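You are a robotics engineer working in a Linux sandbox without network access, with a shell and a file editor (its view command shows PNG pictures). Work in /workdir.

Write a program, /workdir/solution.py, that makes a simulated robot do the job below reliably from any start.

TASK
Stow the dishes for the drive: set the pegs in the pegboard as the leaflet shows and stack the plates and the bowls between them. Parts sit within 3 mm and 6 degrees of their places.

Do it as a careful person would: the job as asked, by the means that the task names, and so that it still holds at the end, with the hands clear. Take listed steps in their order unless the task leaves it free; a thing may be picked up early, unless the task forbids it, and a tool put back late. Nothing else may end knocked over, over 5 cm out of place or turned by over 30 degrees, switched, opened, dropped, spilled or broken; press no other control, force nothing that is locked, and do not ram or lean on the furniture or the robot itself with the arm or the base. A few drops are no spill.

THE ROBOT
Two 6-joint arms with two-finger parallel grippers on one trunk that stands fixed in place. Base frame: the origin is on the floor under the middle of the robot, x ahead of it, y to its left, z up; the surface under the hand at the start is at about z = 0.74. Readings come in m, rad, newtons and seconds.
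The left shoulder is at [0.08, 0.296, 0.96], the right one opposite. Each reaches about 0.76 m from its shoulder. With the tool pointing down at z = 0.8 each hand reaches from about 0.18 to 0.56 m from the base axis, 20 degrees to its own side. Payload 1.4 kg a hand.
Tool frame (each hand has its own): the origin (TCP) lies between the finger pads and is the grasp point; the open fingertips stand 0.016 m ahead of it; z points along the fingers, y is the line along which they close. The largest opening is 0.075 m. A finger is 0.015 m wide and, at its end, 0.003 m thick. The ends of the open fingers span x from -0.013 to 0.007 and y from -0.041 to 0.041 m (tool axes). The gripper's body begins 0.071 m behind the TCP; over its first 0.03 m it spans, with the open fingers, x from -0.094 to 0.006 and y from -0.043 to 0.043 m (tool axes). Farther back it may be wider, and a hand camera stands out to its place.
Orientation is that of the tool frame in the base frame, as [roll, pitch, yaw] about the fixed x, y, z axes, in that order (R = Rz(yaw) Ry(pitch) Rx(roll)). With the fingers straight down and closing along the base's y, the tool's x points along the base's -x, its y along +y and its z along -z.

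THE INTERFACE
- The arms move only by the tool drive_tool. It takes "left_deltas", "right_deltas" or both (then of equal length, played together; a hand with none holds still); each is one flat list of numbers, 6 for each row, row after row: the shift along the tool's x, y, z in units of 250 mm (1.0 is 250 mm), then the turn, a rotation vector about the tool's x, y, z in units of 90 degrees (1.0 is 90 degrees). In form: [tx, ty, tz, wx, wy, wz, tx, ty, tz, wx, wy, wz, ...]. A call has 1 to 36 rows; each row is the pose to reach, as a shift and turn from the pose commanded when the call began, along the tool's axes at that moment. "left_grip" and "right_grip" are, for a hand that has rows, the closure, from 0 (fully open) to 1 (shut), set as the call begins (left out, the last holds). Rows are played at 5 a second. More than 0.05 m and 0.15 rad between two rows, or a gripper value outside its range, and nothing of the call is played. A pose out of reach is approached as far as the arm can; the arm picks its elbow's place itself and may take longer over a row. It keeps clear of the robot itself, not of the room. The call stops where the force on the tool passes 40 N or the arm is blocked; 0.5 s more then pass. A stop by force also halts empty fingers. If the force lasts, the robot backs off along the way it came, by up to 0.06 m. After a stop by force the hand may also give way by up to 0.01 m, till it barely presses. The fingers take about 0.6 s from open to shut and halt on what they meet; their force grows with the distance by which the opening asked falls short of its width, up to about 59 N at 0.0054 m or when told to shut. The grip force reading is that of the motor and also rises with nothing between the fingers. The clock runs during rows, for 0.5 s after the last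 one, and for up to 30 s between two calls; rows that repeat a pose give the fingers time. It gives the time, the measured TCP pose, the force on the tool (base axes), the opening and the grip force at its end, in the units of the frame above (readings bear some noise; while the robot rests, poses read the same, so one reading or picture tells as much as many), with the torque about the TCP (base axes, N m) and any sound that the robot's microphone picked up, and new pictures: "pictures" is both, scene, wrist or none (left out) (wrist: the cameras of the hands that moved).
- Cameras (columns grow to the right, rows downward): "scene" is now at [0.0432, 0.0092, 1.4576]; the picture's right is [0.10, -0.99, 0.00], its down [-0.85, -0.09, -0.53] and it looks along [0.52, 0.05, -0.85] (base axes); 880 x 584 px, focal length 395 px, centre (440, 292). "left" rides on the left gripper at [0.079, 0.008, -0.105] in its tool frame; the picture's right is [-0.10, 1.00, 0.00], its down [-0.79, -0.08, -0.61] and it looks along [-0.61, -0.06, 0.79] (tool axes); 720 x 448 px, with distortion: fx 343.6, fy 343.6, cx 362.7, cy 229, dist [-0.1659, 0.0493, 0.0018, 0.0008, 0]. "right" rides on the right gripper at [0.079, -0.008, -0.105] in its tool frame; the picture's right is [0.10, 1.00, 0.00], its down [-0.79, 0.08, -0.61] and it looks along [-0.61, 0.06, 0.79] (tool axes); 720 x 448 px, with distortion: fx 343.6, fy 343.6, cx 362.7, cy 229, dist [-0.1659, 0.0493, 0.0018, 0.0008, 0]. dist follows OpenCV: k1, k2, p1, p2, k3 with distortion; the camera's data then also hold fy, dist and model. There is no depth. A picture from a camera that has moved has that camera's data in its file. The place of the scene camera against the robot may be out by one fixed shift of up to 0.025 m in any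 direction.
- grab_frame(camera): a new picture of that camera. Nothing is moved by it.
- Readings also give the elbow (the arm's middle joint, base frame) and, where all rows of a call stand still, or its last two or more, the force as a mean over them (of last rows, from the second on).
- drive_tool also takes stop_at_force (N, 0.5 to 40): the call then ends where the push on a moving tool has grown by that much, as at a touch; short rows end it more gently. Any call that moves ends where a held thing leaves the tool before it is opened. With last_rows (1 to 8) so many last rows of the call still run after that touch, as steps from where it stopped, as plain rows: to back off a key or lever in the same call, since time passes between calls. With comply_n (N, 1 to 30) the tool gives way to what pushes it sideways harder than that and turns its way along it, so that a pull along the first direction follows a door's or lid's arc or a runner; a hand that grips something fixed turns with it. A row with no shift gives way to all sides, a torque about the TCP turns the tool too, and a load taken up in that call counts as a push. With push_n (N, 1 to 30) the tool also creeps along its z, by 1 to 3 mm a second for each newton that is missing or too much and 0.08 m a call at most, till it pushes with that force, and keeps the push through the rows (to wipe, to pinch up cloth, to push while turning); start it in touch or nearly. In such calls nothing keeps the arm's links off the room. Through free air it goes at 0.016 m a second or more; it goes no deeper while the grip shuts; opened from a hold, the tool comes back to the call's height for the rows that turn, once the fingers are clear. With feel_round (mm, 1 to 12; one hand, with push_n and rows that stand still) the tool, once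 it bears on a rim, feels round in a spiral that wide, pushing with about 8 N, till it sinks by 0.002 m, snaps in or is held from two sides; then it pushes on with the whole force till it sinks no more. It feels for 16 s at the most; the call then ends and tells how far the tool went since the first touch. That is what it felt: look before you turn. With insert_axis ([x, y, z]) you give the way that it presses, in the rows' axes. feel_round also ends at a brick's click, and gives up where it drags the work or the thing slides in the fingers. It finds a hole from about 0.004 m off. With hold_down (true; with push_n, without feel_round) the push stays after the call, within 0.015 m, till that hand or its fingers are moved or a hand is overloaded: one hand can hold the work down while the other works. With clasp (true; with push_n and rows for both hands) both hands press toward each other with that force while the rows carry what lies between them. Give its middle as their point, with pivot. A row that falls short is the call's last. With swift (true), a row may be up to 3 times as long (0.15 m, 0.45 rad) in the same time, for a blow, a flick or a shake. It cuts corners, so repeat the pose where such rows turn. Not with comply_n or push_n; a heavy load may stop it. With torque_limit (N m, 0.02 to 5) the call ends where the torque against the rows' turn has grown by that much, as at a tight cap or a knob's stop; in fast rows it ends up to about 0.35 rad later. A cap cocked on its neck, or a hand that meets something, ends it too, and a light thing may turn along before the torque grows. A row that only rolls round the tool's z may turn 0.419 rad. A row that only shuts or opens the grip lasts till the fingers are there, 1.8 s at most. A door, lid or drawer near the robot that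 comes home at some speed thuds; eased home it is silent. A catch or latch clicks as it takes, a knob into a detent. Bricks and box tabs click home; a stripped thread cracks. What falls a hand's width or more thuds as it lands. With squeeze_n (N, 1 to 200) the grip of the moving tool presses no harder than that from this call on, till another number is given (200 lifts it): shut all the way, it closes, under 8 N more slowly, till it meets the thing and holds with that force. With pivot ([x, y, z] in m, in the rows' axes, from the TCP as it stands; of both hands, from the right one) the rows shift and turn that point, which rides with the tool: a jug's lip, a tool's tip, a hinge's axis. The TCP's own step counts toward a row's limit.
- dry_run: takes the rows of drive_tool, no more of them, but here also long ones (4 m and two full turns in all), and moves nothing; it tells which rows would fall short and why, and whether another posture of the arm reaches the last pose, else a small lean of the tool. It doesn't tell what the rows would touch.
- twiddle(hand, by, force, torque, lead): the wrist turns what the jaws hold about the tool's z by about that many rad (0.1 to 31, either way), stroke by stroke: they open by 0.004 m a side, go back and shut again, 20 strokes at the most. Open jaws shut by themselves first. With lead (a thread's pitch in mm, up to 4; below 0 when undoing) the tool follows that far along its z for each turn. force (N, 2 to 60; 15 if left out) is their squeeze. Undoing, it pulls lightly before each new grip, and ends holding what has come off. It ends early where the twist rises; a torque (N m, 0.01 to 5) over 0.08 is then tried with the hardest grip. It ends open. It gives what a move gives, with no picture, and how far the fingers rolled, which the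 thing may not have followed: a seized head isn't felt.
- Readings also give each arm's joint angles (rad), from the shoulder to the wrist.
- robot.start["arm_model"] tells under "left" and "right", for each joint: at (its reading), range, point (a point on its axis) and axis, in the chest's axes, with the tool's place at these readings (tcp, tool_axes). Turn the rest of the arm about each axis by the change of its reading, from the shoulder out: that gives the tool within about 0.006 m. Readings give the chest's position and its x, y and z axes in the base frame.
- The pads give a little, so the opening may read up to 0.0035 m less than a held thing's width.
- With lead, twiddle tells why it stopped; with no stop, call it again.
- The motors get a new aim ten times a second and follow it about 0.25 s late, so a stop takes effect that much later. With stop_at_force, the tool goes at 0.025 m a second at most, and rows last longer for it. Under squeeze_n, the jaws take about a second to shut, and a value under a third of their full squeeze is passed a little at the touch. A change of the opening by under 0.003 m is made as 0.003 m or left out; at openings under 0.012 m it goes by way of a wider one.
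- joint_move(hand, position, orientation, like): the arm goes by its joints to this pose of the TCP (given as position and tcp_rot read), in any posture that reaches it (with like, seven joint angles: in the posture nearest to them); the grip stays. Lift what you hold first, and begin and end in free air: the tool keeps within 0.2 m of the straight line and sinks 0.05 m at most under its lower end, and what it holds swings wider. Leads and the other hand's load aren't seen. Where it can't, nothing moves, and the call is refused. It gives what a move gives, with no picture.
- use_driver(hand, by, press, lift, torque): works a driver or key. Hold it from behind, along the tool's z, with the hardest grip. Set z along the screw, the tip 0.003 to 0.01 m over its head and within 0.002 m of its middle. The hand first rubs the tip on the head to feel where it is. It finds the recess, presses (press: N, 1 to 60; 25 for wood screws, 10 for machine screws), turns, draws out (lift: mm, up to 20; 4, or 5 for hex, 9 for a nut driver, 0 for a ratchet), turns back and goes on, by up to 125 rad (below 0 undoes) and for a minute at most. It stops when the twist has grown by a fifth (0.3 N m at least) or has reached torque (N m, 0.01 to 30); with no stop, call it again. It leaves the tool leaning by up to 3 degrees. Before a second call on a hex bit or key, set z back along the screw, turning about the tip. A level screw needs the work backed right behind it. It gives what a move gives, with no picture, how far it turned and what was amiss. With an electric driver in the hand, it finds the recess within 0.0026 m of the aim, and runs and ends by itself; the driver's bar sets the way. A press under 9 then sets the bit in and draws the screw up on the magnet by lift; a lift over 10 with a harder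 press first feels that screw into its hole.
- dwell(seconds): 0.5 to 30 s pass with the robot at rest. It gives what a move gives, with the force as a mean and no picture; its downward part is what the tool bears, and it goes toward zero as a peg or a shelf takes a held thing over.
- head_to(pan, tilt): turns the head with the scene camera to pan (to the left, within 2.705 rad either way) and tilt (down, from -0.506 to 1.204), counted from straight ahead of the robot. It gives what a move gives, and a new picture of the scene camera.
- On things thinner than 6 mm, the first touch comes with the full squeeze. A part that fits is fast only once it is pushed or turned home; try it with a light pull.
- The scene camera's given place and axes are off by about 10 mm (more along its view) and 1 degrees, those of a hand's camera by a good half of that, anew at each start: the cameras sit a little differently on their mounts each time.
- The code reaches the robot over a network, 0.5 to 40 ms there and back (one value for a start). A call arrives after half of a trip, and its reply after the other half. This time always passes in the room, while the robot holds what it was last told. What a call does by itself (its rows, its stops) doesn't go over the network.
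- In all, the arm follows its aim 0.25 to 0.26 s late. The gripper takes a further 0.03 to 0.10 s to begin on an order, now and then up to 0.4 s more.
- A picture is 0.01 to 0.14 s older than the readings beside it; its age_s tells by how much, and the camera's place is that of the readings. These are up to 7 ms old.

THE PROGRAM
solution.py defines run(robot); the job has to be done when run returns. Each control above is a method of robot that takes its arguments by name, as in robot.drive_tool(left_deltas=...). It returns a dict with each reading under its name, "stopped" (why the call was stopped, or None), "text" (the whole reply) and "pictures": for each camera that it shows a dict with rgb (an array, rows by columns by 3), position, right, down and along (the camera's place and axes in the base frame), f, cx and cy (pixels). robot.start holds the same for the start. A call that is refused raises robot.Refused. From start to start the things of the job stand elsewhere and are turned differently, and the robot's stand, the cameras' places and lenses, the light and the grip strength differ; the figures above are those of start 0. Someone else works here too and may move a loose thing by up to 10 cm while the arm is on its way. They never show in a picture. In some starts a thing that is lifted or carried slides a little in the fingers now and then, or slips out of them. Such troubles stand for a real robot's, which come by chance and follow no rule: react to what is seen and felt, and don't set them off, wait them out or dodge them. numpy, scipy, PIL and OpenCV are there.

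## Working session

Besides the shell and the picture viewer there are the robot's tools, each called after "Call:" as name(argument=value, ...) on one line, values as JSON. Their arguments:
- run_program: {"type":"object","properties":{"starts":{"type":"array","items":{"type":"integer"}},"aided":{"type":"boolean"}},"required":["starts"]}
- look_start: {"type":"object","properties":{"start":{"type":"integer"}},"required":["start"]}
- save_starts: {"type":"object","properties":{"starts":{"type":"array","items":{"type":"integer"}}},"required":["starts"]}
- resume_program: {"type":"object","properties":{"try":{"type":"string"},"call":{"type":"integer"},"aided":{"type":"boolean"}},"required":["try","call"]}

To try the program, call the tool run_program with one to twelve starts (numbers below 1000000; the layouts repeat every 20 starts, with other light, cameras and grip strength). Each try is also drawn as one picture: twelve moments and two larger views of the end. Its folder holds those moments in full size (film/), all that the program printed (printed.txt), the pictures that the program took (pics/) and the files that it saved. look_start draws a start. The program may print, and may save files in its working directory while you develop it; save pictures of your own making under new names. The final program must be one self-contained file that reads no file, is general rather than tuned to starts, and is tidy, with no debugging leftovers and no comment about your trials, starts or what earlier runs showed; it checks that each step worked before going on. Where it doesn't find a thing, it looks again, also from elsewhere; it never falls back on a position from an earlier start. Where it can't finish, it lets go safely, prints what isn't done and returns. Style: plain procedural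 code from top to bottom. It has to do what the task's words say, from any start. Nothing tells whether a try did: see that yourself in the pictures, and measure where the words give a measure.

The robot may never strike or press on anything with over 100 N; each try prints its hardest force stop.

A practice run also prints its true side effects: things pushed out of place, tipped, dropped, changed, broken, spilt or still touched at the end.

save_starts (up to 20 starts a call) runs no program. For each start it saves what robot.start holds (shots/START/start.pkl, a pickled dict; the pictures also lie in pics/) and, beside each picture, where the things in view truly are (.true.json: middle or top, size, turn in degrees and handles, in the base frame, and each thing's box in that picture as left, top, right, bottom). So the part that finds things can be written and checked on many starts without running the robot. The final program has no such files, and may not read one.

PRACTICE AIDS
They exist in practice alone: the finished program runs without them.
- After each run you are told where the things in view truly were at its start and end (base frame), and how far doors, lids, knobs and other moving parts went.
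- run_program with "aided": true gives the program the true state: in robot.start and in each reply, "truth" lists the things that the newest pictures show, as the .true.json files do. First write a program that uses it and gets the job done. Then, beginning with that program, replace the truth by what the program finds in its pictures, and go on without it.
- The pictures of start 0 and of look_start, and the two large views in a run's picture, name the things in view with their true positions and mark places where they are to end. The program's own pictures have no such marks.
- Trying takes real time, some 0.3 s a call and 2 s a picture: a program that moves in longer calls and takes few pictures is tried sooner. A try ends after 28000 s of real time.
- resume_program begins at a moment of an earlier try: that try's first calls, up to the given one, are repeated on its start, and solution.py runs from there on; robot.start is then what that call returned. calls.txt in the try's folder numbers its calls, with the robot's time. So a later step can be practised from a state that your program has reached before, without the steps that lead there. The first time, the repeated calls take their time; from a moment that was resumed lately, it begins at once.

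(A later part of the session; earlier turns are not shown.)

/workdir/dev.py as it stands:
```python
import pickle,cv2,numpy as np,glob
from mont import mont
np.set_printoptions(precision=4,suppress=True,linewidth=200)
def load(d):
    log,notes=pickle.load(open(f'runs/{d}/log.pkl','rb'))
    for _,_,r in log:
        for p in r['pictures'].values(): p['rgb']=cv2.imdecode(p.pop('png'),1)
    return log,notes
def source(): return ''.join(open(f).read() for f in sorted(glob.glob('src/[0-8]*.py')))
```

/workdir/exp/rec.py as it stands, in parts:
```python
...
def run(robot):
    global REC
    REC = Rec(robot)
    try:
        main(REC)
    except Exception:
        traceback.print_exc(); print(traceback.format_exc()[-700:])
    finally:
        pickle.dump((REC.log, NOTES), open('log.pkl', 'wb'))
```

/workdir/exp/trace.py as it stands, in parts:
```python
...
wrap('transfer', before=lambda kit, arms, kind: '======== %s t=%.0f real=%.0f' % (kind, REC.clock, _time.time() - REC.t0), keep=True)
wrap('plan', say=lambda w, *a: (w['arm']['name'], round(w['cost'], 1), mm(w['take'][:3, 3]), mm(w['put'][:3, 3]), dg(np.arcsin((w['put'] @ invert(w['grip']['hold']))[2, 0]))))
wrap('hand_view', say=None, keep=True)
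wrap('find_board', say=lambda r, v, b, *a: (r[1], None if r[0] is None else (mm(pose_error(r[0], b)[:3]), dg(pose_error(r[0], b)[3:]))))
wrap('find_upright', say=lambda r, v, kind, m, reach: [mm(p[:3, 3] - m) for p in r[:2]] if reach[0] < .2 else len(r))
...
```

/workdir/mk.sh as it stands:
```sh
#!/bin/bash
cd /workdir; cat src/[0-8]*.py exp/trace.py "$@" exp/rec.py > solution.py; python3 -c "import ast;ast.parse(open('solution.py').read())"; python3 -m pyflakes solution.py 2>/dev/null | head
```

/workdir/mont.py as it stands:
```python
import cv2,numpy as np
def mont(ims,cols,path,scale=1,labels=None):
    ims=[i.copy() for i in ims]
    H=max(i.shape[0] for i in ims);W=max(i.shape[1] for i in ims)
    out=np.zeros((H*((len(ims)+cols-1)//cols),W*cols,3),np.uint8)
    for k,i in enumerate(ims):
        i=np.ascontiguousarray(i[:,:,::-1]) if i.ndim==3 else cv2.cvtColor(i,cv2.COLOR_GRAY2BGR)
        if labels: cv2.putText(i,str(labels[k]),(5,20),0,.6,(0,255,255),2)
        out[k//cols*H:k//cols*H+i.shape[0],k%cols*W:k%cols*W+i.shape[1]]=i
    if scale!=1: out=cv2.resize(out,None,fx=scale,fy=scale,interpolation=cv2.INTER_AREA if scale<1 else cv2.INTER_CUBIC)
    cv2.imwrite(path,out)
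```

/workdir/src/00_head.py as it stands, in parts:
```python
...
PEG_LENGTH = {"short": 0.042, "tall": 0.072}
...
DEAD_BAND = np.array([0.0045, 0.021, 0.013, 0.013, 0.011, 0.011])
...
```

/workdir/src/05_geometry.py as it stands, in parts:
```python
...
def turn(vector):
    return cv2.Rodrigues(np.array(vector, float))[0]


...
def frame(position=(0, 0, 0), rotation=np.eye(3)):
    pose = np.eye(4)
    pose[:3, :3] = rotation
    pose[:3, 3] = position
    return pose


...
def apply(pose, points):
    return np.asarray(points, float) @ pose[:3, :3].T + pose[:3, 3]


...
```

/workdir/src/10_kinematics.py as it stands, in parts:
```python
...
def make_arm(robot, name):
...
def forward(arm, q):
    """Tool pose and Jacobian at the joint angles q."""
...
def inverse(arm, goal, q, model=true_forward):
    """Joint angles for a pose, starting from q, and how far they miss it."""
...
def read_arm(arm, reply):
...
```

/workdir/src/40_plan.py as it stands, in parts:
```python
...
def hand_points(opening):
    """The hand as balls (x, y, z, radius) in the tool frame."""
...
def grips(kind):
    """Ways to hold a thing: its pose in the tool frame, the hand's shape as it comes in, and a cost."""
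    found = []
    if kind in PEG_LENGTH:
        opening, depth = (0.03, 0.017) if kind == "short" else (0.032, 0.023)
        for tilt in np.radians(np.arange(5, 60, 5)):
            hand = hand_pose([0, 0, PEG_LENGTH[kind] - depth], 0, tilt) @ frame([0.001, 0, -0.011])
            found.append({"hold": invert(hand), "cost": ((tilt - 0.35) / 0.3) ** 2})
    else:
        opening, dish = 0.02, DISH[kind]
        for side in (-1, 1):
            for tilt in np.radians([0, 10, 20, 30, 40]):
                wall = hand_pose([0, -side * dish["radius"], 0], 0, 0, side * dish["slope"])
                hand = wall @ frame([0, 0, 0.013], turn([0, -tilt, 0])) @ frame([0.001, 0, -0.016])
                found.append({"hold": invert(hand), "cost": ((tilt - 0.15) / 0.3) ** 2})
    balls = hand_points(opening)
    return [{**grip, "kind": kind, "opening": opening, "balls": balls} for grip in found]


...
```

Call:
run_program(starts=[0], aided=true)

```text
start 0: the program ran to its end; ended at 52 s after 27 calls; force stops 0; side effects: none; picture: runs/011_start0/film.png
truly, at the start (base frame, m): dish pegboard middle [0.53, 0.131, 0.747], turned -89.0 degrees; short peg middle [0.362, 0.232, 0.771], turned -88.0 degrees; short peg middle [0.365, 0.153, 0.771], turned -88.0 degrees; short peg middle [0.366, 0.113, 0.771], turned -88.0 degrees; short peg middle [0.371, -0.007, 0.771], turned -88.0 degrees; tall peg middle [0.363, 0.192, 0.786], turned -88.0 degrees; tall peg middle [0.368, 0.073, 0.786], turned -88.0 degrees; tall peg middle [0.37, 0.033, 0.786], turned -88.0 degrees; tall peg middle [0.373, -0.047, 0.786], turned -88.0 degrees; camping plate middle [0.411, 0.399, 0.755], turned -100.0 degrees; camping plate middle [0.584, 0.402, 0.755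], turned -91.0 degrees; camping bowl middle [0.385, -0.168, 0.764], turned -89.0 degrees; camping bowl middle [0.542, -0.254, 0.764], turned -100.0 degrees; camping bowl middle [0.589, -0.129, 0.764], turned -94.0 degrees; door side cookie middle [0.44, -0.465, 0.801], turned -90.0 degrees; window side cookie middle [0.515, -0.465, 0.801], turned 90.0 degrees
truly, at the end (base frame, m): dish pegboard middle [0.53, 0.131, 0.747], turned -89.0 degrees; short peg middle [0.362, 0.232, 0.771], turned -88.0 degrees; short peg middle [0.365, 0.153, 0.771], turned -88.0 degrees; short peg middle [0.366, 0.113, 0.771], turned -88.0 degrees; short peg middle [0.371, -0.007, 0.771], turned -88.0 degrees; tall peg middle [0.363, 0.192, 0.786], turned -88.0 degrees; tall peg middle [0.368, 0.073, 0.786], turned -88.0 degrees; tall peg middle [0.37, 0.033, 0.786], turned -88.0 degrees; tall peg middle [0.373, -0.047, 0.786], turned -88.0 degrees; camping bowl middle [0.385, -0.168, 0.764], turned -89.0 degrees; camping bowl middle [0.542, -0.254, 0.764], turned -100.0 degrees; camping bowl middle [0.589, -0.129, 0.764], turned -94.0 degrees; peg holder middle [0.367, 0.093, 0.748], turned -88.0 degrees; door side cookie middle [0.44, -0.465, 0.801], turned -90.0 degrees; window side cookie middle [0.515, -0.465, 0.801], turned 90.0 degrees; large cookie holder middle [0.515, -0.465, 0.751], turned -90.0 degrees
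nt64(32), ([-3.8, 2.3, 0.5], [0.5, 0.2, -0.0]))
8    refit_arm (2, 0.7)
10    find_board (np.int64(29), ([2.4, -2.1, 1.7], [0.0, -0.1, -0.3]))
10    refit_arm (3, 2.0)
12    find_board (np.int64(25), ([-1.5, -1.7, -2.6], [-0.1, -0.2, -0.1]))
12    refit_arm (4, 2.5)
14    find_board (np.int64(24), ([2.5, -1.5, -0.7], [0.0, -0.2, -0.2]))
14    refit_arm (5, 2.4)
14    refit_arm (5, 2.2)
14    calibrate ('right', [3.6, -0.9, 9.7, 26.0, -1.3, 40.8, -1.8, 3.1, 2.4, 0.5, -12.0, -0.2, 0.1, 3.3, -6.7, 26.6, 8.4, -0.1], array([1.1448, 1.2181, 1.3755]))
17    find_board (np.int64(31), ([-11.2, -19.3, 2.8], [-2.0, -2.1, -0.4]))
17    refit_arm (1, 0.4)
19    find_board (np.int64(27), ([-2.5, 0.5, -1.1], [-0.5, -0.5, 0.2]))
19    refit_arm (2, 1.0)
21    find_board (np.int64(32), ([-0.1, -1.2, 1.3], [0.2, 0.1, -0.2]))
21    refit_arm (3, 1.3)
23    find_board (np.int64(24), ([1.1, -0.5, 0.5], [0.0, 0.0, -0.2]))
23    refit_arm (4, 1.5)
25    find_board (np.int64(30), ([0.5, 0.8, 0.9], [0.1, -0.2, 0.1]))
25    refit_arm (5, 1.5)
25    refit_arm (5, 1.7)
25    calibrate ('left', [1.7, -5.2, 7.3, 44.5, 20.2, -2.7, -1.3, -4.4, -5.6, -6.4, -2.0, -2.2, 0.4, 0.8, -10.1, 31.0, 10.8, -0.6], array([0.9579, 1.002 , 1.051 ]))
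25 transfer ======== short t=47 real=51
25    plan ('left', np.float64(0.5), [389.0, 5.9, 756.0], [604.3, 285.8, 754.0], -20.0)
27    find_upright []
Traceback (most recent call last):
  File "solution.py", line 1138, in run
    main(REC)
    ~~~~^^^^^
  File "solution.py", line 1063, in run
    transfer(kit, arms, kind)
    ~~~~~~~~^^^^^^^^^^^^^^^^^
  File "solution.py", line 1080, in g
    r = f(*a, **k)
  File "solution.py", line 1042, in transfer
    take(kit, arm, way)
    ~~~~^^^^^^^^^^^^^^^
  File "solution.py", line 1080, in g
    r = f(*a, **k)
  File "solution.py", line 939, in take
    raise Trouble(f"the {NAME[kind]} is not where it was")
<run_path>.Trouble: the short peg is not where it was
Traceback (most recent call last):
  File "solution.py", line 1138, in run
    main(REC)
    ~~~~^^^^^
  File "solution.py", line 1063, in run
    transfer(kit, arms, kind)
    ~~~~~~~~^^^^^^^^^^^^^^^^^
  File "solution.py", line 1080, in g
    r = f(*a, **k)
  File "solution.py", line 1042, in transfer
    take(kit, arm, way)
    ~~~~^^^^^^^^^^^^^^^
  File "solution.py", line 1080, in g
    r = f(*a, **k)
  File "solution.py", line 939, in take
    raise Trouble(f"the {NAME[kind]} is not where it was")
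<run_path>.Trouble: the short peg is not where it was
```

```bash
cd /workdir; cat >> dev.py <<'EOF'
def setup(run):
    g={};exec(source(),g);log,notes=load(run);return g,log,notes
def view_of(g,log,notes,i):
    """hand view for grab_frame at log index i, with its arm and kit"""
    n=[n for n in notes if n[1]=='hand_view' and n[0]==i-1][-1][2];arm=n['args'][0]
    v=g['make_view'](log[i][2]['pictures'][arm['name']],g['tool_pose'](arm)@g['nudge'](arm['errors'][6:12])@arm['mount'],arm['gains'])
    return v,arm,n['kit']
PAL=np.array([[255,0,255],[40,40,40],[255,255,255],[100,160,100],[220,190,100],[110,50,0],[255,120,0],[0,160,160]],np.uint8)
def u8(v): return np.ascontiguousarray(np.clip(v['rgb'],0,255).astype(np.uint8))
EOF
cat > show.py <<'EOF'
import sys
from dev import *
g,log,notes=setup(sys.argv[1]);ims=[];lab=[]
cl='-c' in sys.argv
for a in sys.argv[2:]:
    if a=='-c':continue
    i=int(a);P=log[i][2]['pictures']
    if 'scene' in P: ims.append(P['scene']['rgb'][100:548,100:820]);lab.append(a);continue
    v,arm,kit=view_of(g,log,notes,i);ims.append(u8(v));lab.append(a)
    if cl: ims.append(PAL[v['classes']]);lab.append(a)
mont(ims,2 if len(ims)<5 else 3,'tmp/a.png',1 if len(ims)<5 else .8,lab)
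EOF
python3 show.py 011_start0 27 6 -c; head -n 8 runs/011_start0/printed.txt | cut -c1-400
```

```text
0    make_arm None
0    make_arm None
2 first_look None
3    find_board (np.int64(32), ([-2.0, 94.2, 9.8], [0.5, -0.5, 1.5]))
3    first_look ([548.0, 144.2, 754.0], 1.5, array([1.0327, 1.0474, 1.0985]))
4    find_board (np.int64(32), ([-0.0, -0.0, 0.0], [-0.0, -0.0, -0.0]))
4    find_upright 4
4    find_upright 9
```

View /workdir/tmp/a.png

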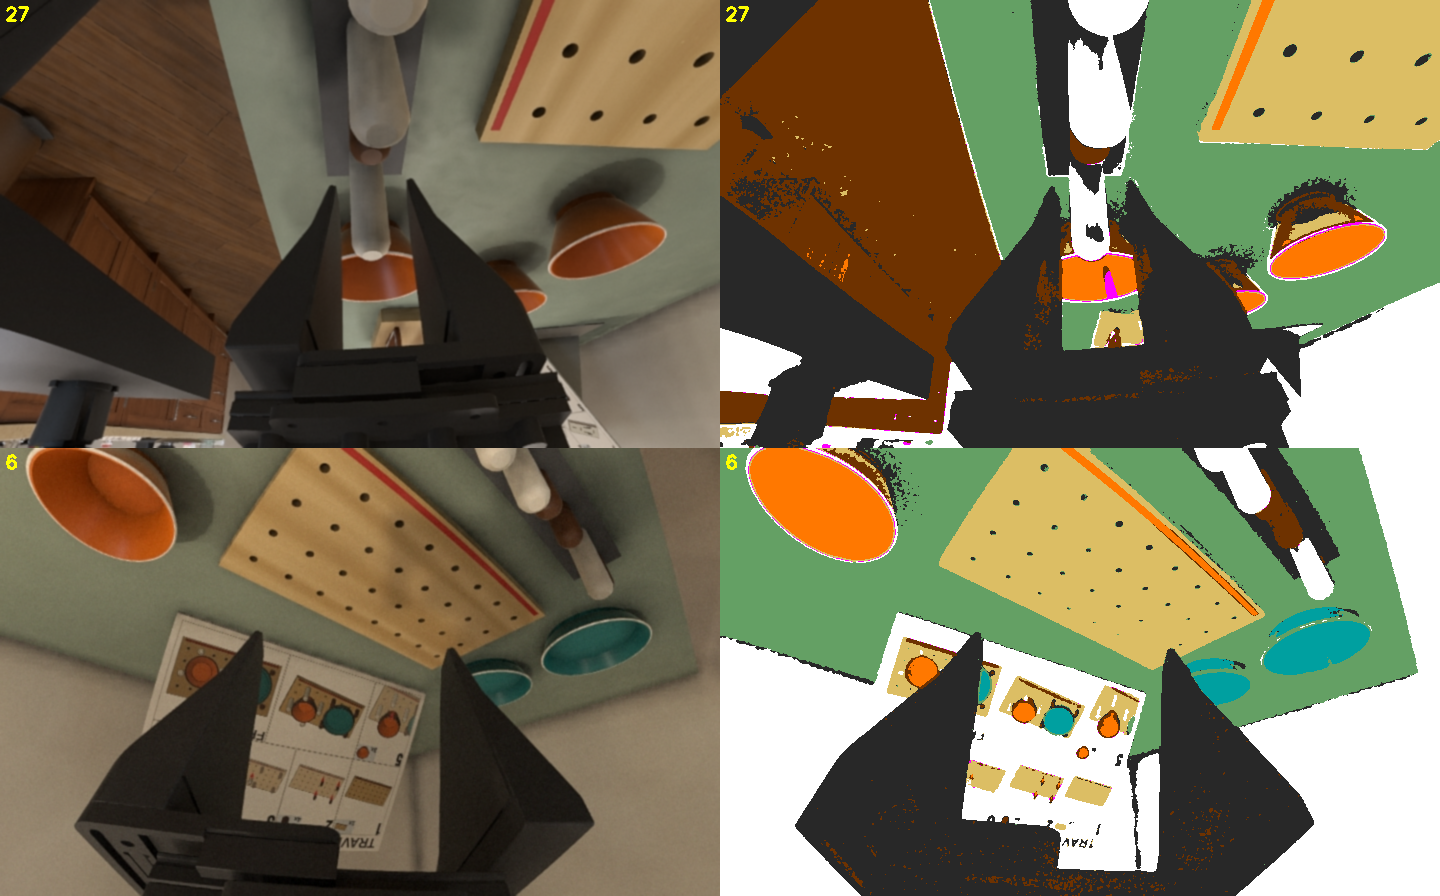

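```bash
cd /workdir; python3 - <<'EOF'
p='src/40_plan.py';s=open(p).read()
s=s.replace('''    found = []
    if kind in PEG_LENGTH:
        opening, depth = (0.03, 0.017) if kind == "short" else (0.032, 0.023)
''','''    found, in_sight = [], np.zeros((0, 3))
    if kind in PEG_LENGTH:
        opening, depth = (0.03, 0.017) if kind == "short" else (0.032, 0.023)
        in_sight = np.array([[-0.04, 0, 0.02], [0.04, 0, 0.02]])
''')
s=s.replace('''    balls = hand_points(opening)
    return [{**grip, "kind": kind, "opening": opening, "balls": balls} for grip in found]
''','''    for grip in found:
        view = np.c_[apply(grip["hold"], in_sight), np.full(len(in_sight), 0.012)]
        grip.update(kind=kind, opening=opening, balls=np.r_[hand_points(opening), view])
    return found
''')
s=s.replace('"""Ways to hold a thing: its pose in the tool frame, the hand\'s shape as it comes in, and a cost."""','"""Ways to hold a thing: its pose in the tool frame, the room needed by the hand and its camera\'s view, and a cost."""')
open(p,'w').write(s)
p='exp/trace.py';s=open(p).read()
s=s.replace("(r[1], None if","(int(r[1]), None if").replace("round(w['cost'], 1)","round(float(w['cost']), 1)")
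open(p,'w').write(s)
p='exp/rec.py';s=open(p).read()
s=s.replace("traceback.print_exc(); print(traceback.format_exc()[-700:])","print(traceback.format_exc()[-400:])").replace("        pickle.dump(","        print('END t=%.0f real=%.0f' % (REC.clock, _time.time() - REC.t0)); pickle.dump(").replace("open('log.pkl', 'wb'))","open('log.pkl', 'wb'))")
open(p,'w').write(s)
EOF
python3 a10.py 0 10 12 18 | cut -c1-200; ./mk.sh
```

```text
start 0
   l t25 1 y0 c3 e2.4 y1 c40 e1.3 | l t29 1 y-45 c3 e2.3 y-17 c61 e1.3 | l t10 0 y-45 c6 e2.0 y-8 c41 e1.6 | l t25 2 y0 c3 e1.7 y-17 c11 e1.9
   l t29 0 y-45 c6 e2.2 y-26 c49 e1.0 | r t29 0 y44 c32 e1.9 y27 c39 e1.1 | l t20 0 y-18 c52 e2.3 y-8 c11 e1.4 | r t20 0 y36 c45 e1.9 y37 c35 e1.1
   l t8 2 y-41 c17 e1.7 y-76 c8 e2.1 | l t8 2 y-50 c76 e2.6 y-76 c11 e2.1
   r t9 1 y58 c16 e1.2 y86 c8 e1.1 | r t9 1 y49 c40 e1.7 y86 c10 e1.0 | r t9 1 y67 c139 e2.3 y86 c10 e1.0
3.6601686477661133
start 10
   l t50 3 y-27 c6 e2.3 y-12 c41 e0.9 | l t55 7 y-18 c6 e2.4 y-21 c53 e0.6 | l t25 2 y-9 c2 e1.4 y-12 c19 e1.1 | l t35 2 y-9 c3 e2.0 y-21 c17 e1.1
   r t55 4 y45 c29 e1.3 y14 c39 e0.9 | l t45 3 y-27 c9 e2.1 y-12 c4 e0.8 | r t39 1 y36 c24 e1.7 y23 c38 e1.0 | no tall peg was found within reach
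   l t8 2 y-50 c113 e2.1 y-71 c8 e1.1 | l t8 2 y-59 c41 e0.9 y-71 c11 e1.1
   r t27 4 y40 c38 e1.4 y82 c9 e0.8 | r t27 3 y-31 c149 e2.3 y-43 c7 e0.8 | r t27 3 y-31 c134 e1.0 y-43 c11 e0.8
3.2568538188934326
start 12
   l t35 1 y-45 c5 e2.4 y-22 c64 e1.0 | r t45 3 y17 c5 e2.3 y23 c88 e1.0 | l t35 1 y-45 c5 e2.1 y-22 c54 e1.7 | r t25 1 y0 c3 e2.4 y31 c45 e1.2
   r t39 1 y36 c8 e2.6 y23 c50 e1.0 | r t29 0 y36 c62 e2.3 y14 c51 e1.1 | r t25 0 y54 c100 e1.8 y23 c28 e1.0 | r t20 0 y0 c32 e2.3 y14 c39 e1.3
   l t8 2 y-59 c31 e1.5 y-81 c19 e1.4 | l t8 2 y-68 c157 e2.6 y-81 c24 e1.4
   r t9 1 y-40 c69 e1.3 y-26 c9 e1.2 | r t9 1 y49 c113 e2.4 y63 c8 e1.2 | r t9 1 y22 c167 e2.3 y63 c10 e1.2
3.605687141418457
start 18
   l t29 3 y0 c3 e2.4 y0 c77 e2.0 | l t20 6 y-54 c0 e2.7 y-8 c78 e1.6 | l t14 2 y54 c4 e2.5 y0 c32 e2.2 | r t29 1 y53 c4 e1.1 y54 c26 e1.0
   l t20 0 y-54 c20 e2.2 y-17 c49 e1.3 | r t25 0 y54 c5 e1.7 y36 c39 e1.0 | r t35 1 y72 c34 e0.9 y46 c27 e1.1 | r t20 0 y63 c96 e1.3 y46 c35 e1.2
   l t8 2 y-32 c22 e2.0 y-67 c8 e2.5 | l t8 2 y-41 c73 e2.9 y-67 c11 e2.4
   r t9 1 y67 c26 e1.7 y86 c15 e1.1 | l t9 1 y-13 c34 e1.9 y5 c10 e1.6 | l t9 1 y-13 c158 e1.0 y5 c10 e1.6
3.6525399684906006
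```

Call:
run_program(starts=[0], aided=true)

```text
start 0: the program ran to its end; ended at 107 s after 60 calls; force stops 1, the hardest at 40 N; side effects: db board is still touched; picture: runs/012_start0/film.png
truly, at the start (base frame, m): dish pegboard middle [0.53, 0.131, 0.747], turned -89.0 degrees; short peg middle [0.362, 0.232, 0.771], turned -88.0 degrees; short peg middle [0.365, 0.153, 0.771], turned -88.0 degrees; short peg middle [0.366, 0.113, 0.771], turned -88.0 degrees; short peg middle [0.371, -0.007, 0.771], turned -88.0 degrees; tall peg middle [0.363, 0.192, 0.786], turned -88.0 degrees; tall peg middle [0.368, 0.073, 0.786], turned -88.0 degrees; tall peg middle [0.37, 0.033, 0.786], turned -88.0 degrees; tall peg middle [0.373, -0.047, 0.786], turned -88.0 degrees; camping plate middle [0.411, 0.399, 0.755], turned -100.0 degrees; camping plate middle [0.584, 0.402, 0.755], turned -91.0 degrees; camping bowl middle [0.385, -0.168, 0.764], turned -89.0 degrees; camping bowl middle [0.542, -0.254, 0.764], turned -100.0 degrees; camping bowl middle [0.589, -0.129, 0.764], turned -94.0 degrees; door side cookie middle [0.44, -0.465, 0.801], turned -90.0 degrees; window side cookie middle [0.515, -0.465, 0.801], turned 90.0 degrees
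truly, at the end (base frame, m): dish pegboard middle [0.53, 0.131, 0.747], turned -89.0 degrees; short peg middle [0.362, 0.232, 0.771], turned -88.0 degrees; short peg middle [0.365, 0.153, 0.771], turned -88.0 degrees; short peg middle [0.59, 0.153, 0.769], turned -59.0 degrees; short peg middle [0.586, 0.272, 0.769], turned -82.0 degrees; tall peg middle [0.363, 0.192, 0.786], turned -88.0 degrees; tall peg middle [0.368, 0.073, 0.786], turned -88.0 degrees; tall peg middle [0.37, 0.033, 0.786], turned -88.0 degrees; tall peg middle [0.373, -0.047, 0.786], turned -88.0 degrees; camping plate middle [0.411, 0.399, 0.755], turned -100.0 degrees; camping plate middle [0.584, 0.402, 0.755], turned -91.0 degrees; camping bowl middle [0.385, -0.168, 0.764], turned -89.0 degrees; camping bowl middle [0.542, -0.254, 0.764], turned -100.0 degrees; camping bowl middle [0.589, -0.129, 0.764], turned -94.0 degrees; peg holder middle [0.367, 0.093, 0.748], turned -88.0 degrees; leaflet middle [0.813, 0.181, 0.873], turned -82.0 degrees
, [-0.5, -0.5, 0.1]))
19    refit_arm (2, 0.9)
21    find_board (32, ([-0.2, -1.7, 1.6], [0.1, 0.0, -0.2]))
21    refit_arm (3, 1.2)
23    find_board (25, ([0.7, -1.1, 0.3], [0.1, 0.1, -0.3]))
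23    refit_arm (4, 1.4)
25    find_board (29, ([0.6, 0.4, 1.4], [-0.0, -0.3, 0.1]))
25    refit_arm (5, 1.4)
25    refit_arm (5, 1.7)
25    calibrate ('left', [-1.3, -3.8, 5.9, 44.6, 18.8, -5.6, -1.3, -4.4, -5.6, -5.7, -2.3, -1.7, 0.6, 0.1, -8.2, 30.5, 9.6, -0.4], array([0.97  , 1.0045, 1.0568]))
25 transfer ======== short t=46 real=54
25    plan ('left', 2.3, [389.0, 5.9, 756.0], [604.3, 285.8, 754.0], -25.0)
27    find_upright [[0.5, -2.4, 1.4]]
28 settle ([-0.9, -1.3], -1.7)
31    settle ([-0.1, -0.3], 1.2)
32    set_fingers (18.6, [2.7, 20.6, 15.0, 11.9, 11.7, 12.0])
35    held_pose ([7.6, -0.1, 31.1], 'axis', [-1.5, 0.4], 'at', [607.0, 293.6, 783.3], 0.94)
35    find_board (10, ([-0.9, -0.5, -1.2], [0.2, -0.0, -0.2]))
35 settle ([3.6, -8.7], -19.0)
39    settle ([-0.7, -0.1], -20.5)
40    lower (747.3, 'off', 0.8, [603.0, 285.0, 748.2])
42 let_go [603.1, 285.1, 750.9]
43    set_fingers (31.7, [2.7, 22.1, 15.5, 15.9, 11.7, 12.0])
45    find_board (12, ([-0.1, -0.5, 1.6], [0.2, -0.2, -0.1]))
45    CHECK [-0.4, -0.2, 0.3] [-0.3, 0.0] 0.96
45 transfer ======== short t=81 real=98
45    plan ('left', 1.1, [384.2, 125.9, 756.1], [607.5, 165.8, 754.0], -30.0)
47    find_upright [[-1.7, -3.4, 0.4], [-0.6, -4.4, 0.1]]
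48 settle ([-1.0, -0.5], 0.5)
48    settle ([-1.0, -0.5], 0.5)
49    set_fingers (18.9, [2.7, 24.0, 14.5, 14.8, 11.7, 12.0])
52    held_pose ([11.7, -0.3, 31.7], 'axis', [1.0, -0.1], 'at', [611.3, 168.3, 778.2], 0.86)
52    find_board (14, ([-0.0, 0.2, -0.2], [0.0, 0.0, 0.3]))
52 settle ([1.1, -3.4], -13.5)
55    settle ([0.3, 0.3], -12.0)
56    lower (747.8, 'off', 4.4, [606.4, 165.0, 752.2])
57    lower (744.8, 'off', 3.9, [605.6, 164.4, 748.7])
59 let_go [605.4, 164.9, 751.2]
60 !! stopped in row 2 (left hand): the force on the tool passed its limit at 40 N (the readings are from after the stop); the commanded pose is now the measured one []
^^^^^^^^^^^^^^^^^^^^^^^^^^^^^^^^^^^^^^^^^^^^^^^^^^^^^^^^^^^^^^^^
  File "solution.py", line 245, in play
    raise Trouble(f"the {name} arm was held up ({reply['stopped'] or 'out of reach'})")
<run_path>.Trouble: the left arm was held up (stopped in row 2 (left hand): the force on the tool passed its limit at 40 N (the readings are from after the stop); the commanded pose is now the measured one)

END t=107 real=133
```

```bash
cd /workdir; cat > calls.py <<'EOF'
import sys
from dev import *
g,log,notes=setup(sys.argv[1]);h=sys.argv[2]
for i in range(int(sys.argv[3]),int(sys.argv[4])+1):
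    n,kw,r=log[i]
    if n!='drive_tool':print(i,n);continue
    d=np.array(kw.get(h+'_deltas',[0]*6)).reshape(-1,6)
    print(i,len(d),'last',np.round(d[-1,:3]*250,1),np.round(d[-1,3:]*90,1),kw.get(h+'_grip'),'p',r[h+'_position'],'F',r[h+'_force'],'q',r[h+'_joint angles'],r[h+'_gripper_width'],r['time_s'],(r['stopped'] or '')[:30])
EOF
python3 calls.py 012_start0 left 34 60; python3 - <<'EOF'
from dev import *
log,notes=load('012_start0');print(log[60][2]['text'][:700])
EOF
```

```text
34 24 last [-196.1  299.5   93.7] [-2.9 -1.3  0.8] None p [0.5846, 0.2796, 0.8204] F [0.3, 0.1, 3.4] q [0.033, 0.815, 0.0, 1.356, 0.469, 1.576, 0.079] 0.0187 66.5 
35 grab_frame
36 3 last [-10.5  -8.6  -4.8] [ 2.5 -1.8 -0.2] None p [0.5877, 0.2726, 0.8223] F [-2.3, 0.8, 1.6] q [0.035, 0.813, 0.0, 1.356, 0.456, 1.536, 0.079] 0.0187 67.8 
37 3 last [-1.2  0.8 -0.3] [-0.4 -0.3  0. ] None p [0.5902, 0.2724, 0.823] F [-1.7, -0.3, 1.1] q [0.035, 0.813, 0.0, 1.356, 0.445, 1.538, 0.079] 0.0187 69.0 
38 3 last [ 7.2  0.4 -1.4] [-0.2  1.7 -0. ] None p [0.5886, 0.2725, 0.8224] F [-3.9, 0.7, 1.1] q [0.035, 0.813, 0.0, 1.356, 0.45, 1.538, 0.079] 0.0187 70.1 
39 3 last [ 0.5  0.  -0.1] [-0.   0.1 -0. ] None p [0.5886, 0.2725, 0.8223] F [-2.2, 0.3, 1.3] q [0.035, 0.815, 0.0, 1.356, 0.45, 1.538, 0.079] 0.0187 71.2 
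40 9 last [21.7  2.5 24.1] [-0.2  3.1 -0.1] None p [0.5816, 0.2725, 0.7961] F [-4.0, 0.2, 3.7] q [0.035, 0.866, 0.0, 1.36, 0.443, 1.538, 0.079] 0.0187 73.5 
41 7 last [-0.1 -1.7  9.4] [-3.5 -1.5 -0.6] None p [0.5824, 0.27, 0.7897] F [4.7, 1.1, 5.5] q [0.058, 0.88, 0.0, 1.36, 0.429, 1.597, 0.091] 0.0187 75.4 
42 3 last [35.1  2.7 11.5] [0.1 6.3 0.7] None p [0.5819, 0.2704, 0.7875] F [2.1, 0.1, 10.7] q [0.058, 0.883, 0.0, 1.361, 0.428, 1.595, 0.091] 0.0187 76.6 
43 5 last [-35.   -2.7 -20.3] [ 0.5 -5.9 -0.1] 0.5733333333333333 p [0.5736, 0.2718, 0.7764] F [-4.9, -0.3, 0.8] q [0.054, 0.895, 0.0, 1.377, 0.431, 1.593, 0.091] 0.0317 78.1 
44 11 last [-26.3  -1.2 -50.8] [ 0.1 -1.  -0. ] None p [0.5729, 0.2709, 0.8126] F [-1.1, -0.2, -4.0] q [0.056, 0.841, 0.0, 1.318, 0.553, 1.595, 0.091] 0.0317 80.8 
45 grab_frame
46 19 last [ 204.3 -151.7 -100.7] [23.4 -5.5 42.5] 0.6 p [0.3596, 0.1077, 0.845] F [0.3, 0.2, 3.3] q [0.531, 0.148, 0.0, 2.309, 0.105, 1.428, -0.218] 0.0317 85.7 
47 grab_frame
48 11 last [27.1 -2.8 39. ] [ 0.4  0.7 -1.6] None p [0.3594, 0.1072, 0.7964] F [-0.4, -0.3, 4.3] q [0.531, 0.298, 0.0, 2.367, -0.091, 1.426, -0.215] 0.0317 88.5 
49 5 last [-5.1  3.4 -2.8] [-0.6 -0.6  0.3] 1.0 p [0.3597, 0.1073, 0.7968] F [-0.9, 1.4, 0.5] q [0.529, 0.298, 0.0, 2.367, -0.089, 1.424, -0.215] 0.0189 90.1 
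50 5 last [-27.3   1.7 -25.9] [-0.4 -2.   0.3] None p [0.3621, 0.1068, 0.8192] F [0.0, -0.4, -4.3] q [0.527, 0.232, 0.0, 2.335, 0.002, 1.422, -0.216] 0.0189 91.6 
51 22 last [-79.7 192.6  89. ] [-16.2   1.5 -24.8] None p [0.5879, 0.153, 0.8185] F [0.0, -0.2, 4.5] q [0.264, 0.829, 0.0, 1.377, 0.332, 1.541, -0.014] 0.0189 96.5 
52 grab_frame
53 3 last [-10.2  -6.5  -4.8] [ 2.1 -1.6  0.5] None p [0.5895, 0.1501, 0.8188] F [3.0, 0.1, 1.4] q [0.264, 0.829, 0.0, 1.382, 0.312, 1.527, -0.014] 0.0189 97.8 
54 3 last [ 5.   0.5 -1.1] [-0.2  1.2 -0. ] None p [0.589, 0.1498, 0.8184] F [3.7, -1.1, 1.1] q [0.264, 0.829, 0.0, 1.384, 0.312, 1.527, -0.014] 0.0189 99.0 
55 3 last [ 0.7 -0.3 -0.2] [-0.   0.2  0. ] None p [0.5879, 0.1501, 0.8173] F [2.1, -1.0, 1.6] q [0.264, 0.829, 0.0, 1.388, 0.312, 1.527, -0.014] 0.0189 100.2 
56 7 last [16.5  0.7 16.7] [ 0.   1.9 -0.1] None p [0.584, 0.1501, 0.8034] F [-6.5, 2.5, 3.0] q [0.267, 0.855, 0.0, 1.389, 0.309, 1.527, -0.014] 0.0187 102.1 
57 4 last [ 1.7 -0.9  2.2] [0.1 0.2 0.1] None p [0.5833, 0.1494, 0.7999] F [-5.8, 0.9, 3.3] q [0.267, 0.862, 0.0, 1.389, 0.305, 1.525, -0.014] 0.0187 103.4 
58 6 last [-16.1   0.5 -11. ] [-1.9 -5.6 -0.1] None p [0.5833, 0.149, 0.7958] F [8.0, -2.3, 0.0] q [0.272, 0.846, 0.0, 1.45, 0.225, 1.543, -0.009] 0.0187 105.2 
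59 4 last [67.4 -0.3 21.4] [ 0.6 10.5  0.4] None p [0.5816, 0.1497, 0.7915] F [-8.7, 3.8, 9.9] q [0.272, 0.852, 0.0, 1.459, 0.215, 1.541, -0.009] 0.0187 106.5 
60 5 last [-43.1  -0.1 -17.2] [-0.1 -7.4  0.2] 0.5733333333333333 p [0.5757, 0.1516, 0.7785] F [-0.1, -0.5, 1.2] q [0.272, 0.876, 0.0, 1.457, 0.227, 1.541, -0.009] 0.0319 107.3 stopped in row 2 (left hand): 
time_s: 107.3
left_position: [0.5757, 0.1516, 0.7785]
left_tcp_rot: [-3.117, 0.583, 2.859]
left_force: [-0.1, -0.5, 1.2]
left_ft_torque: [0.01, -0.03, -0.02]
left_gripper_width: 0.0319
left_gripper_force: 0.0
left_joint angles: [0.272, 0.876, 0.0, 1.457, 0.227, 1.541, -0.009]
left_elbow: [0.2749, 0.2401, 1.129]
right_position: [0.1793, -0.3998, 1.0029]
right_tcp_rot: [3.141, 0.052, 2.525]
right_force: [0.0, -0.5, 0.2]
right_ft_torque: [0.02, -0.01, 0.03]
right_gripper_width: 0.075
right_gripper_force: 0.0
right_joint angles: [-0.682, -0.319, 0.0, 1.993, 1.415, 1.567, -0.066]
right_elbow: [0.0111, -0.2601, 1.2111]
left joints allow a turn about the tool's z of: [2.094, -2.094]
chest position:
```

View /workdir/runs/012_start0/film.png

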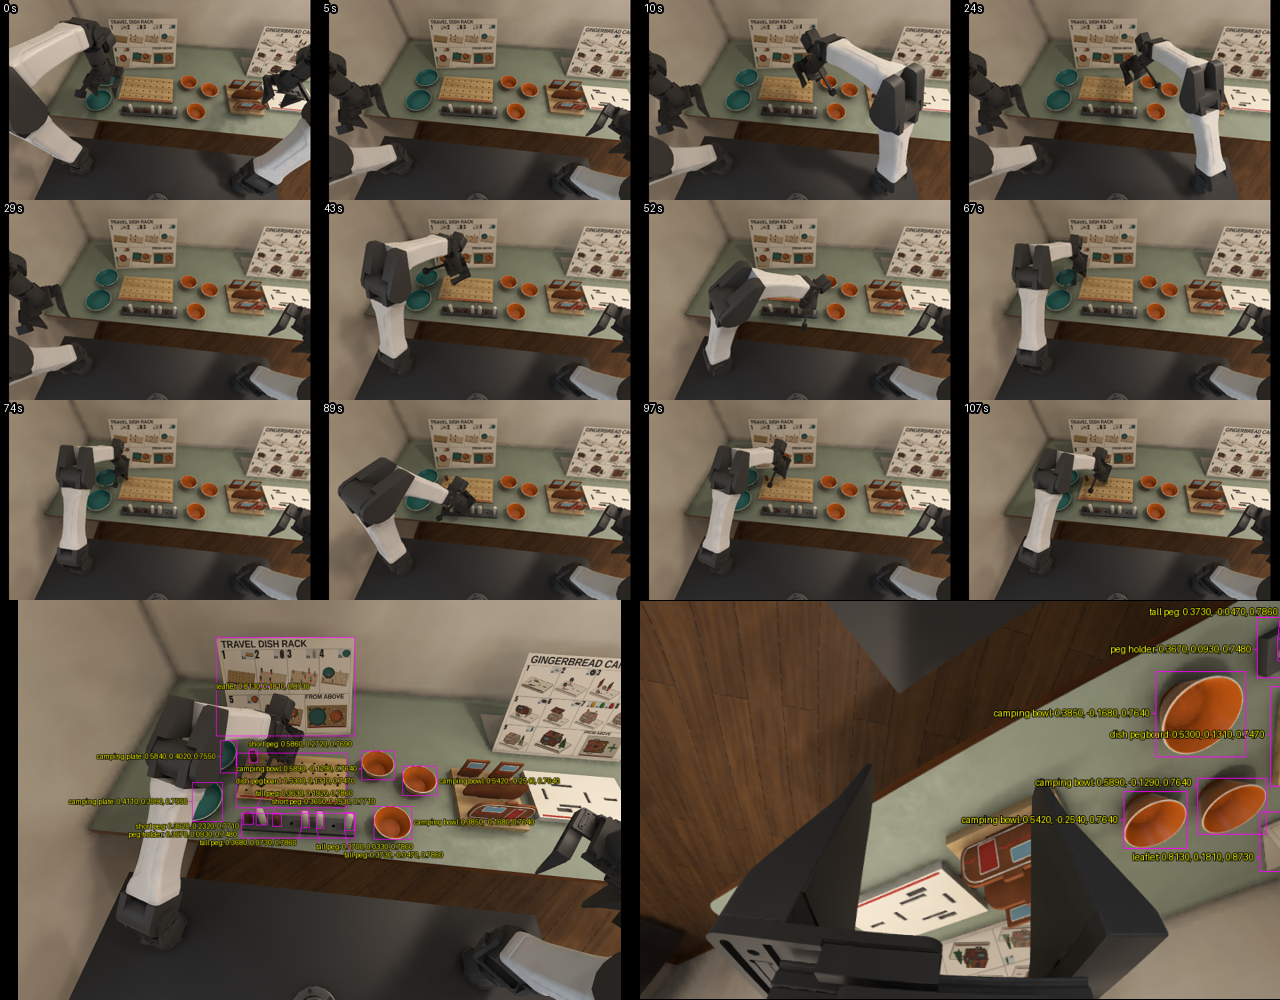

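```bash
cd /workdir; cat > b3.py <<'EOF'
import sys
from dev import *
g,log,notes=setup(sys.argv[1]);globals().update(g);h=sys.argv[2]
class R:pass
rb=R();rb.start=log[0][2];arm=make_arm(rb,h);q0=arm['q'].copy()
D=np.eye(4);rec=[];ql=q0
for i,(n,kw,r) in enumerate(log):
    if n!='drive_tool' or h+'_deltas' not in kw:continue
    if r['stopped']:break
    d=np.array(kw[h+'_deltas']).reshape(-1,6)[-1];D=D@frame(d[:3]*.25,turn(d[3:]*np.pi/2));read_arm(arm,r);rec.append((i,D,arm['q'].copy(),arm['q']-ql));ql=arm['q'].copy()
def lags(x):
    C=forward(arm,q0+x)[0];return np.array([inverse(arm,C@D,q,forward)[0]-q for i,D,q,dq in rec])
x=least_squares(lambda x:(lags(x)/DEAD_BAND).ravel(),np.zeros(6),diff_step=None,x_scale=.01,jac=lambda x:np.transpose([((lags(x+.002*e)-lags(x))/DEAD_BAND).ravel()/.002 for e in np.eye(6)]),loss='soft_l1',max_nfev=6).x
print(x*1000)
for (i,D,q,dq),l in zip(rec,lags(x)): print(i,np.round(1000*l).astype(int),np.round(1000*dq).astype(int),np.round(q,2))
EOF
python3 b3.py 012_start0 left
```

```text
[ 3.508  -7.5182 -4.4117  6.0513  6.1595  1.6675]
1 [ -2 -13  13   8  -8 -15] [-850 -399  312   75   -7 -188] [-0.67 -0.3   1.98  1.45  1.57 -0.01]
16 [ -7  19 -31  -9   8 -20] [ 900  559 -309 -577  -20    5] [ 0.23  0.26  1.67  0.87  1.55 -0.01]
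18 [ -5  16 -34   2  -7   9] [ -45  234 -171  -17  -51  773] [0.19 0.49 1.5  0.86 1.5  0.77]
20 [  6 -30   9 -10  13 -19] [ 106 -319  542 -482  120 -637] [0.29 0.17 2.04 0.37 1.62 0.13]
22 [  3  13 -14  12  16 -12] [  40  337 -545  453  -17 -882] [ 0.33  0.51  1.49  0.83  1.6  -0.75]
24 [ -3 -32  17 -14 -14  14] [-300   14   40  -26 -400  413] [ 0.04  0.52  1.53  0.8   1.2  -0.34]
26 [-4 12 10 -4 20  9] [ 832   13  196 -281  673 1156] [0.87 0.54 1.73 0.52 1.87 0.82]
28 [-6 17  6  0 22  7] [ -11   80   52 -136    3    2] [0.86 0.62 1.78 0.38 1.88 0.82]
29 [-6  8 -1  7 -9  2] [ 0 -1  0  0 -2  0] [0.86 0.62 1.78 0.38 1.87 0.82]
30 [-6  9 -2  8 -6  3] [  0   9   1  -2 -10  -1] [0.86 0.63 1.78 0.38 1.86 0.82]
31 [ -5 -24  -1   6   1   2] [-1 -2 -2  3  1  0] [0.86 0.62 1.78 0.38 1.87 0.82]
32 [ -5 -14  -2   8   3   2] [-1  0  1 -2 -1  0] [0.85 0.62 1.78 0.38 1.86 0.82]
33 [ -2 -32 -16  25   6   5] [ -3 -32 -34  65  -3  -2] [0.85 0.59 1.75 0.45 1.86 0.82]
34 [  3  14  16 -19  -7 -15] [-818  222 -392   22 -286 -738] [0.03 0.81 1.36 0.47 1.58 0.08]
36 [  3   4   9 -22  -9  -9] [  1  -1   0 -13 -39   0] [0.03 0.81 1.36 0.46 1.54 0.08]
37 [  3   3   8 -13  -2  -9] [  1   0   0 -11   2   0] [0.04 0.81 1.36 0.44 1.54 0.08]
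38 [  4   3   8  12  -1 -10] [0 0 1 6 0 1] [0.03 0.81 1.36 0.45 1.54 0.08]
39 [ 4  2  8 14  0 -9] [0 1 0 0 0 0] [0.03 0.81 1.36 0.45 1.54 0.08]
40 [ 3 17  4 11  0 -9] [ 0 51  3 -8  0  0] [0.04 0.87 1.36 0.44 1.54 0.08]
41 [  5  17  19 -25  13  12] [ 23  14   0 -14  59  12] [0.06 0.88 1.36 0.43 1.6  0.09]
42 [ 4 51 35 30  1  1] [-1  4  1 -1 -2 -1] [0.06 0.88 1.36 0.43 1.6  0.09]
43 [ 6 -7 -8 -4  3  1] [-3 12 16  3 -2  0] [0.05 0.9  1.38 0.43 1.59 0.09]
44 [  4 -50  -9  12   2   1] [  2 -54 -58 122   1  -1] [0.06 0.84 1.32 0.55 1.59 0.09]
46 [ -2  12  12 -10  -9 -24] [ 474 -694  991 -448 -166 -308] [ 0.53  0.15  2.31  0.11  1.43 -0.22]
48 [ -1   9  13  -8 -10  -1] [   0  151   58 -196   -3    3] [ 0.53  0.3   2.37 -0.09  1.43 -0.21]
49 [-3 -2  7 -2 -2 -6] [-1 -1 -1  2 -1 -1] [ 0.53  0.3   2.37 -0.09  1.42 -0.22]
50 [  1 -37 -11  20  -1  -4] [ -3 -66 -32  91  -1  -1] [ 0.53  0.23  2.33  0.    1.42 -0.22]
51 [ -1  15  14 -14  15   7] [-263  598 -958  329  119  203] [ 0.26  0.83  1.38  0.33  1.54 -0.01]
53 [ 1  3  2 -3 -6  2] [  0   0   6 -19 -15  -1] [ 0.26  0.83  1.38  0.31  1.53 -0.01]
54 [ 0  3  0 18 -3  1] [1 0 2 0 1 0] [ 0.26  0.83  1.38  0.31  1.53 -0.01]
55 [ 1  3 -4 21 -1  0] [ 0  0  4  0 -1  0] [ 0.26  0.83  1.39  0.31  1.53 -0.01]
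56 [-1 24 -5 11 -1  0] [ 2 26  1 -3  0  0] [ 0.27  0.85  1.39  0.31  1.53 -0.01]
57 [-1 23 -5 11  0  0] [ 1  7  0 -3 -1  0] [ 0.27  0.86  1.39  0.31  1.53 -0.01]
58 [  3 -29  23 -30  19   6] [  6 -15  61 -80  18   5] [ 0.27  0.85  1.45  0.23  1.54 -0.01]
59 [ 2 54 35 54 11 -4] [ -1   5   9 -10  -2  -1] [ 0.27  0.85  1.46  0.22  1.54 -0.01]
```

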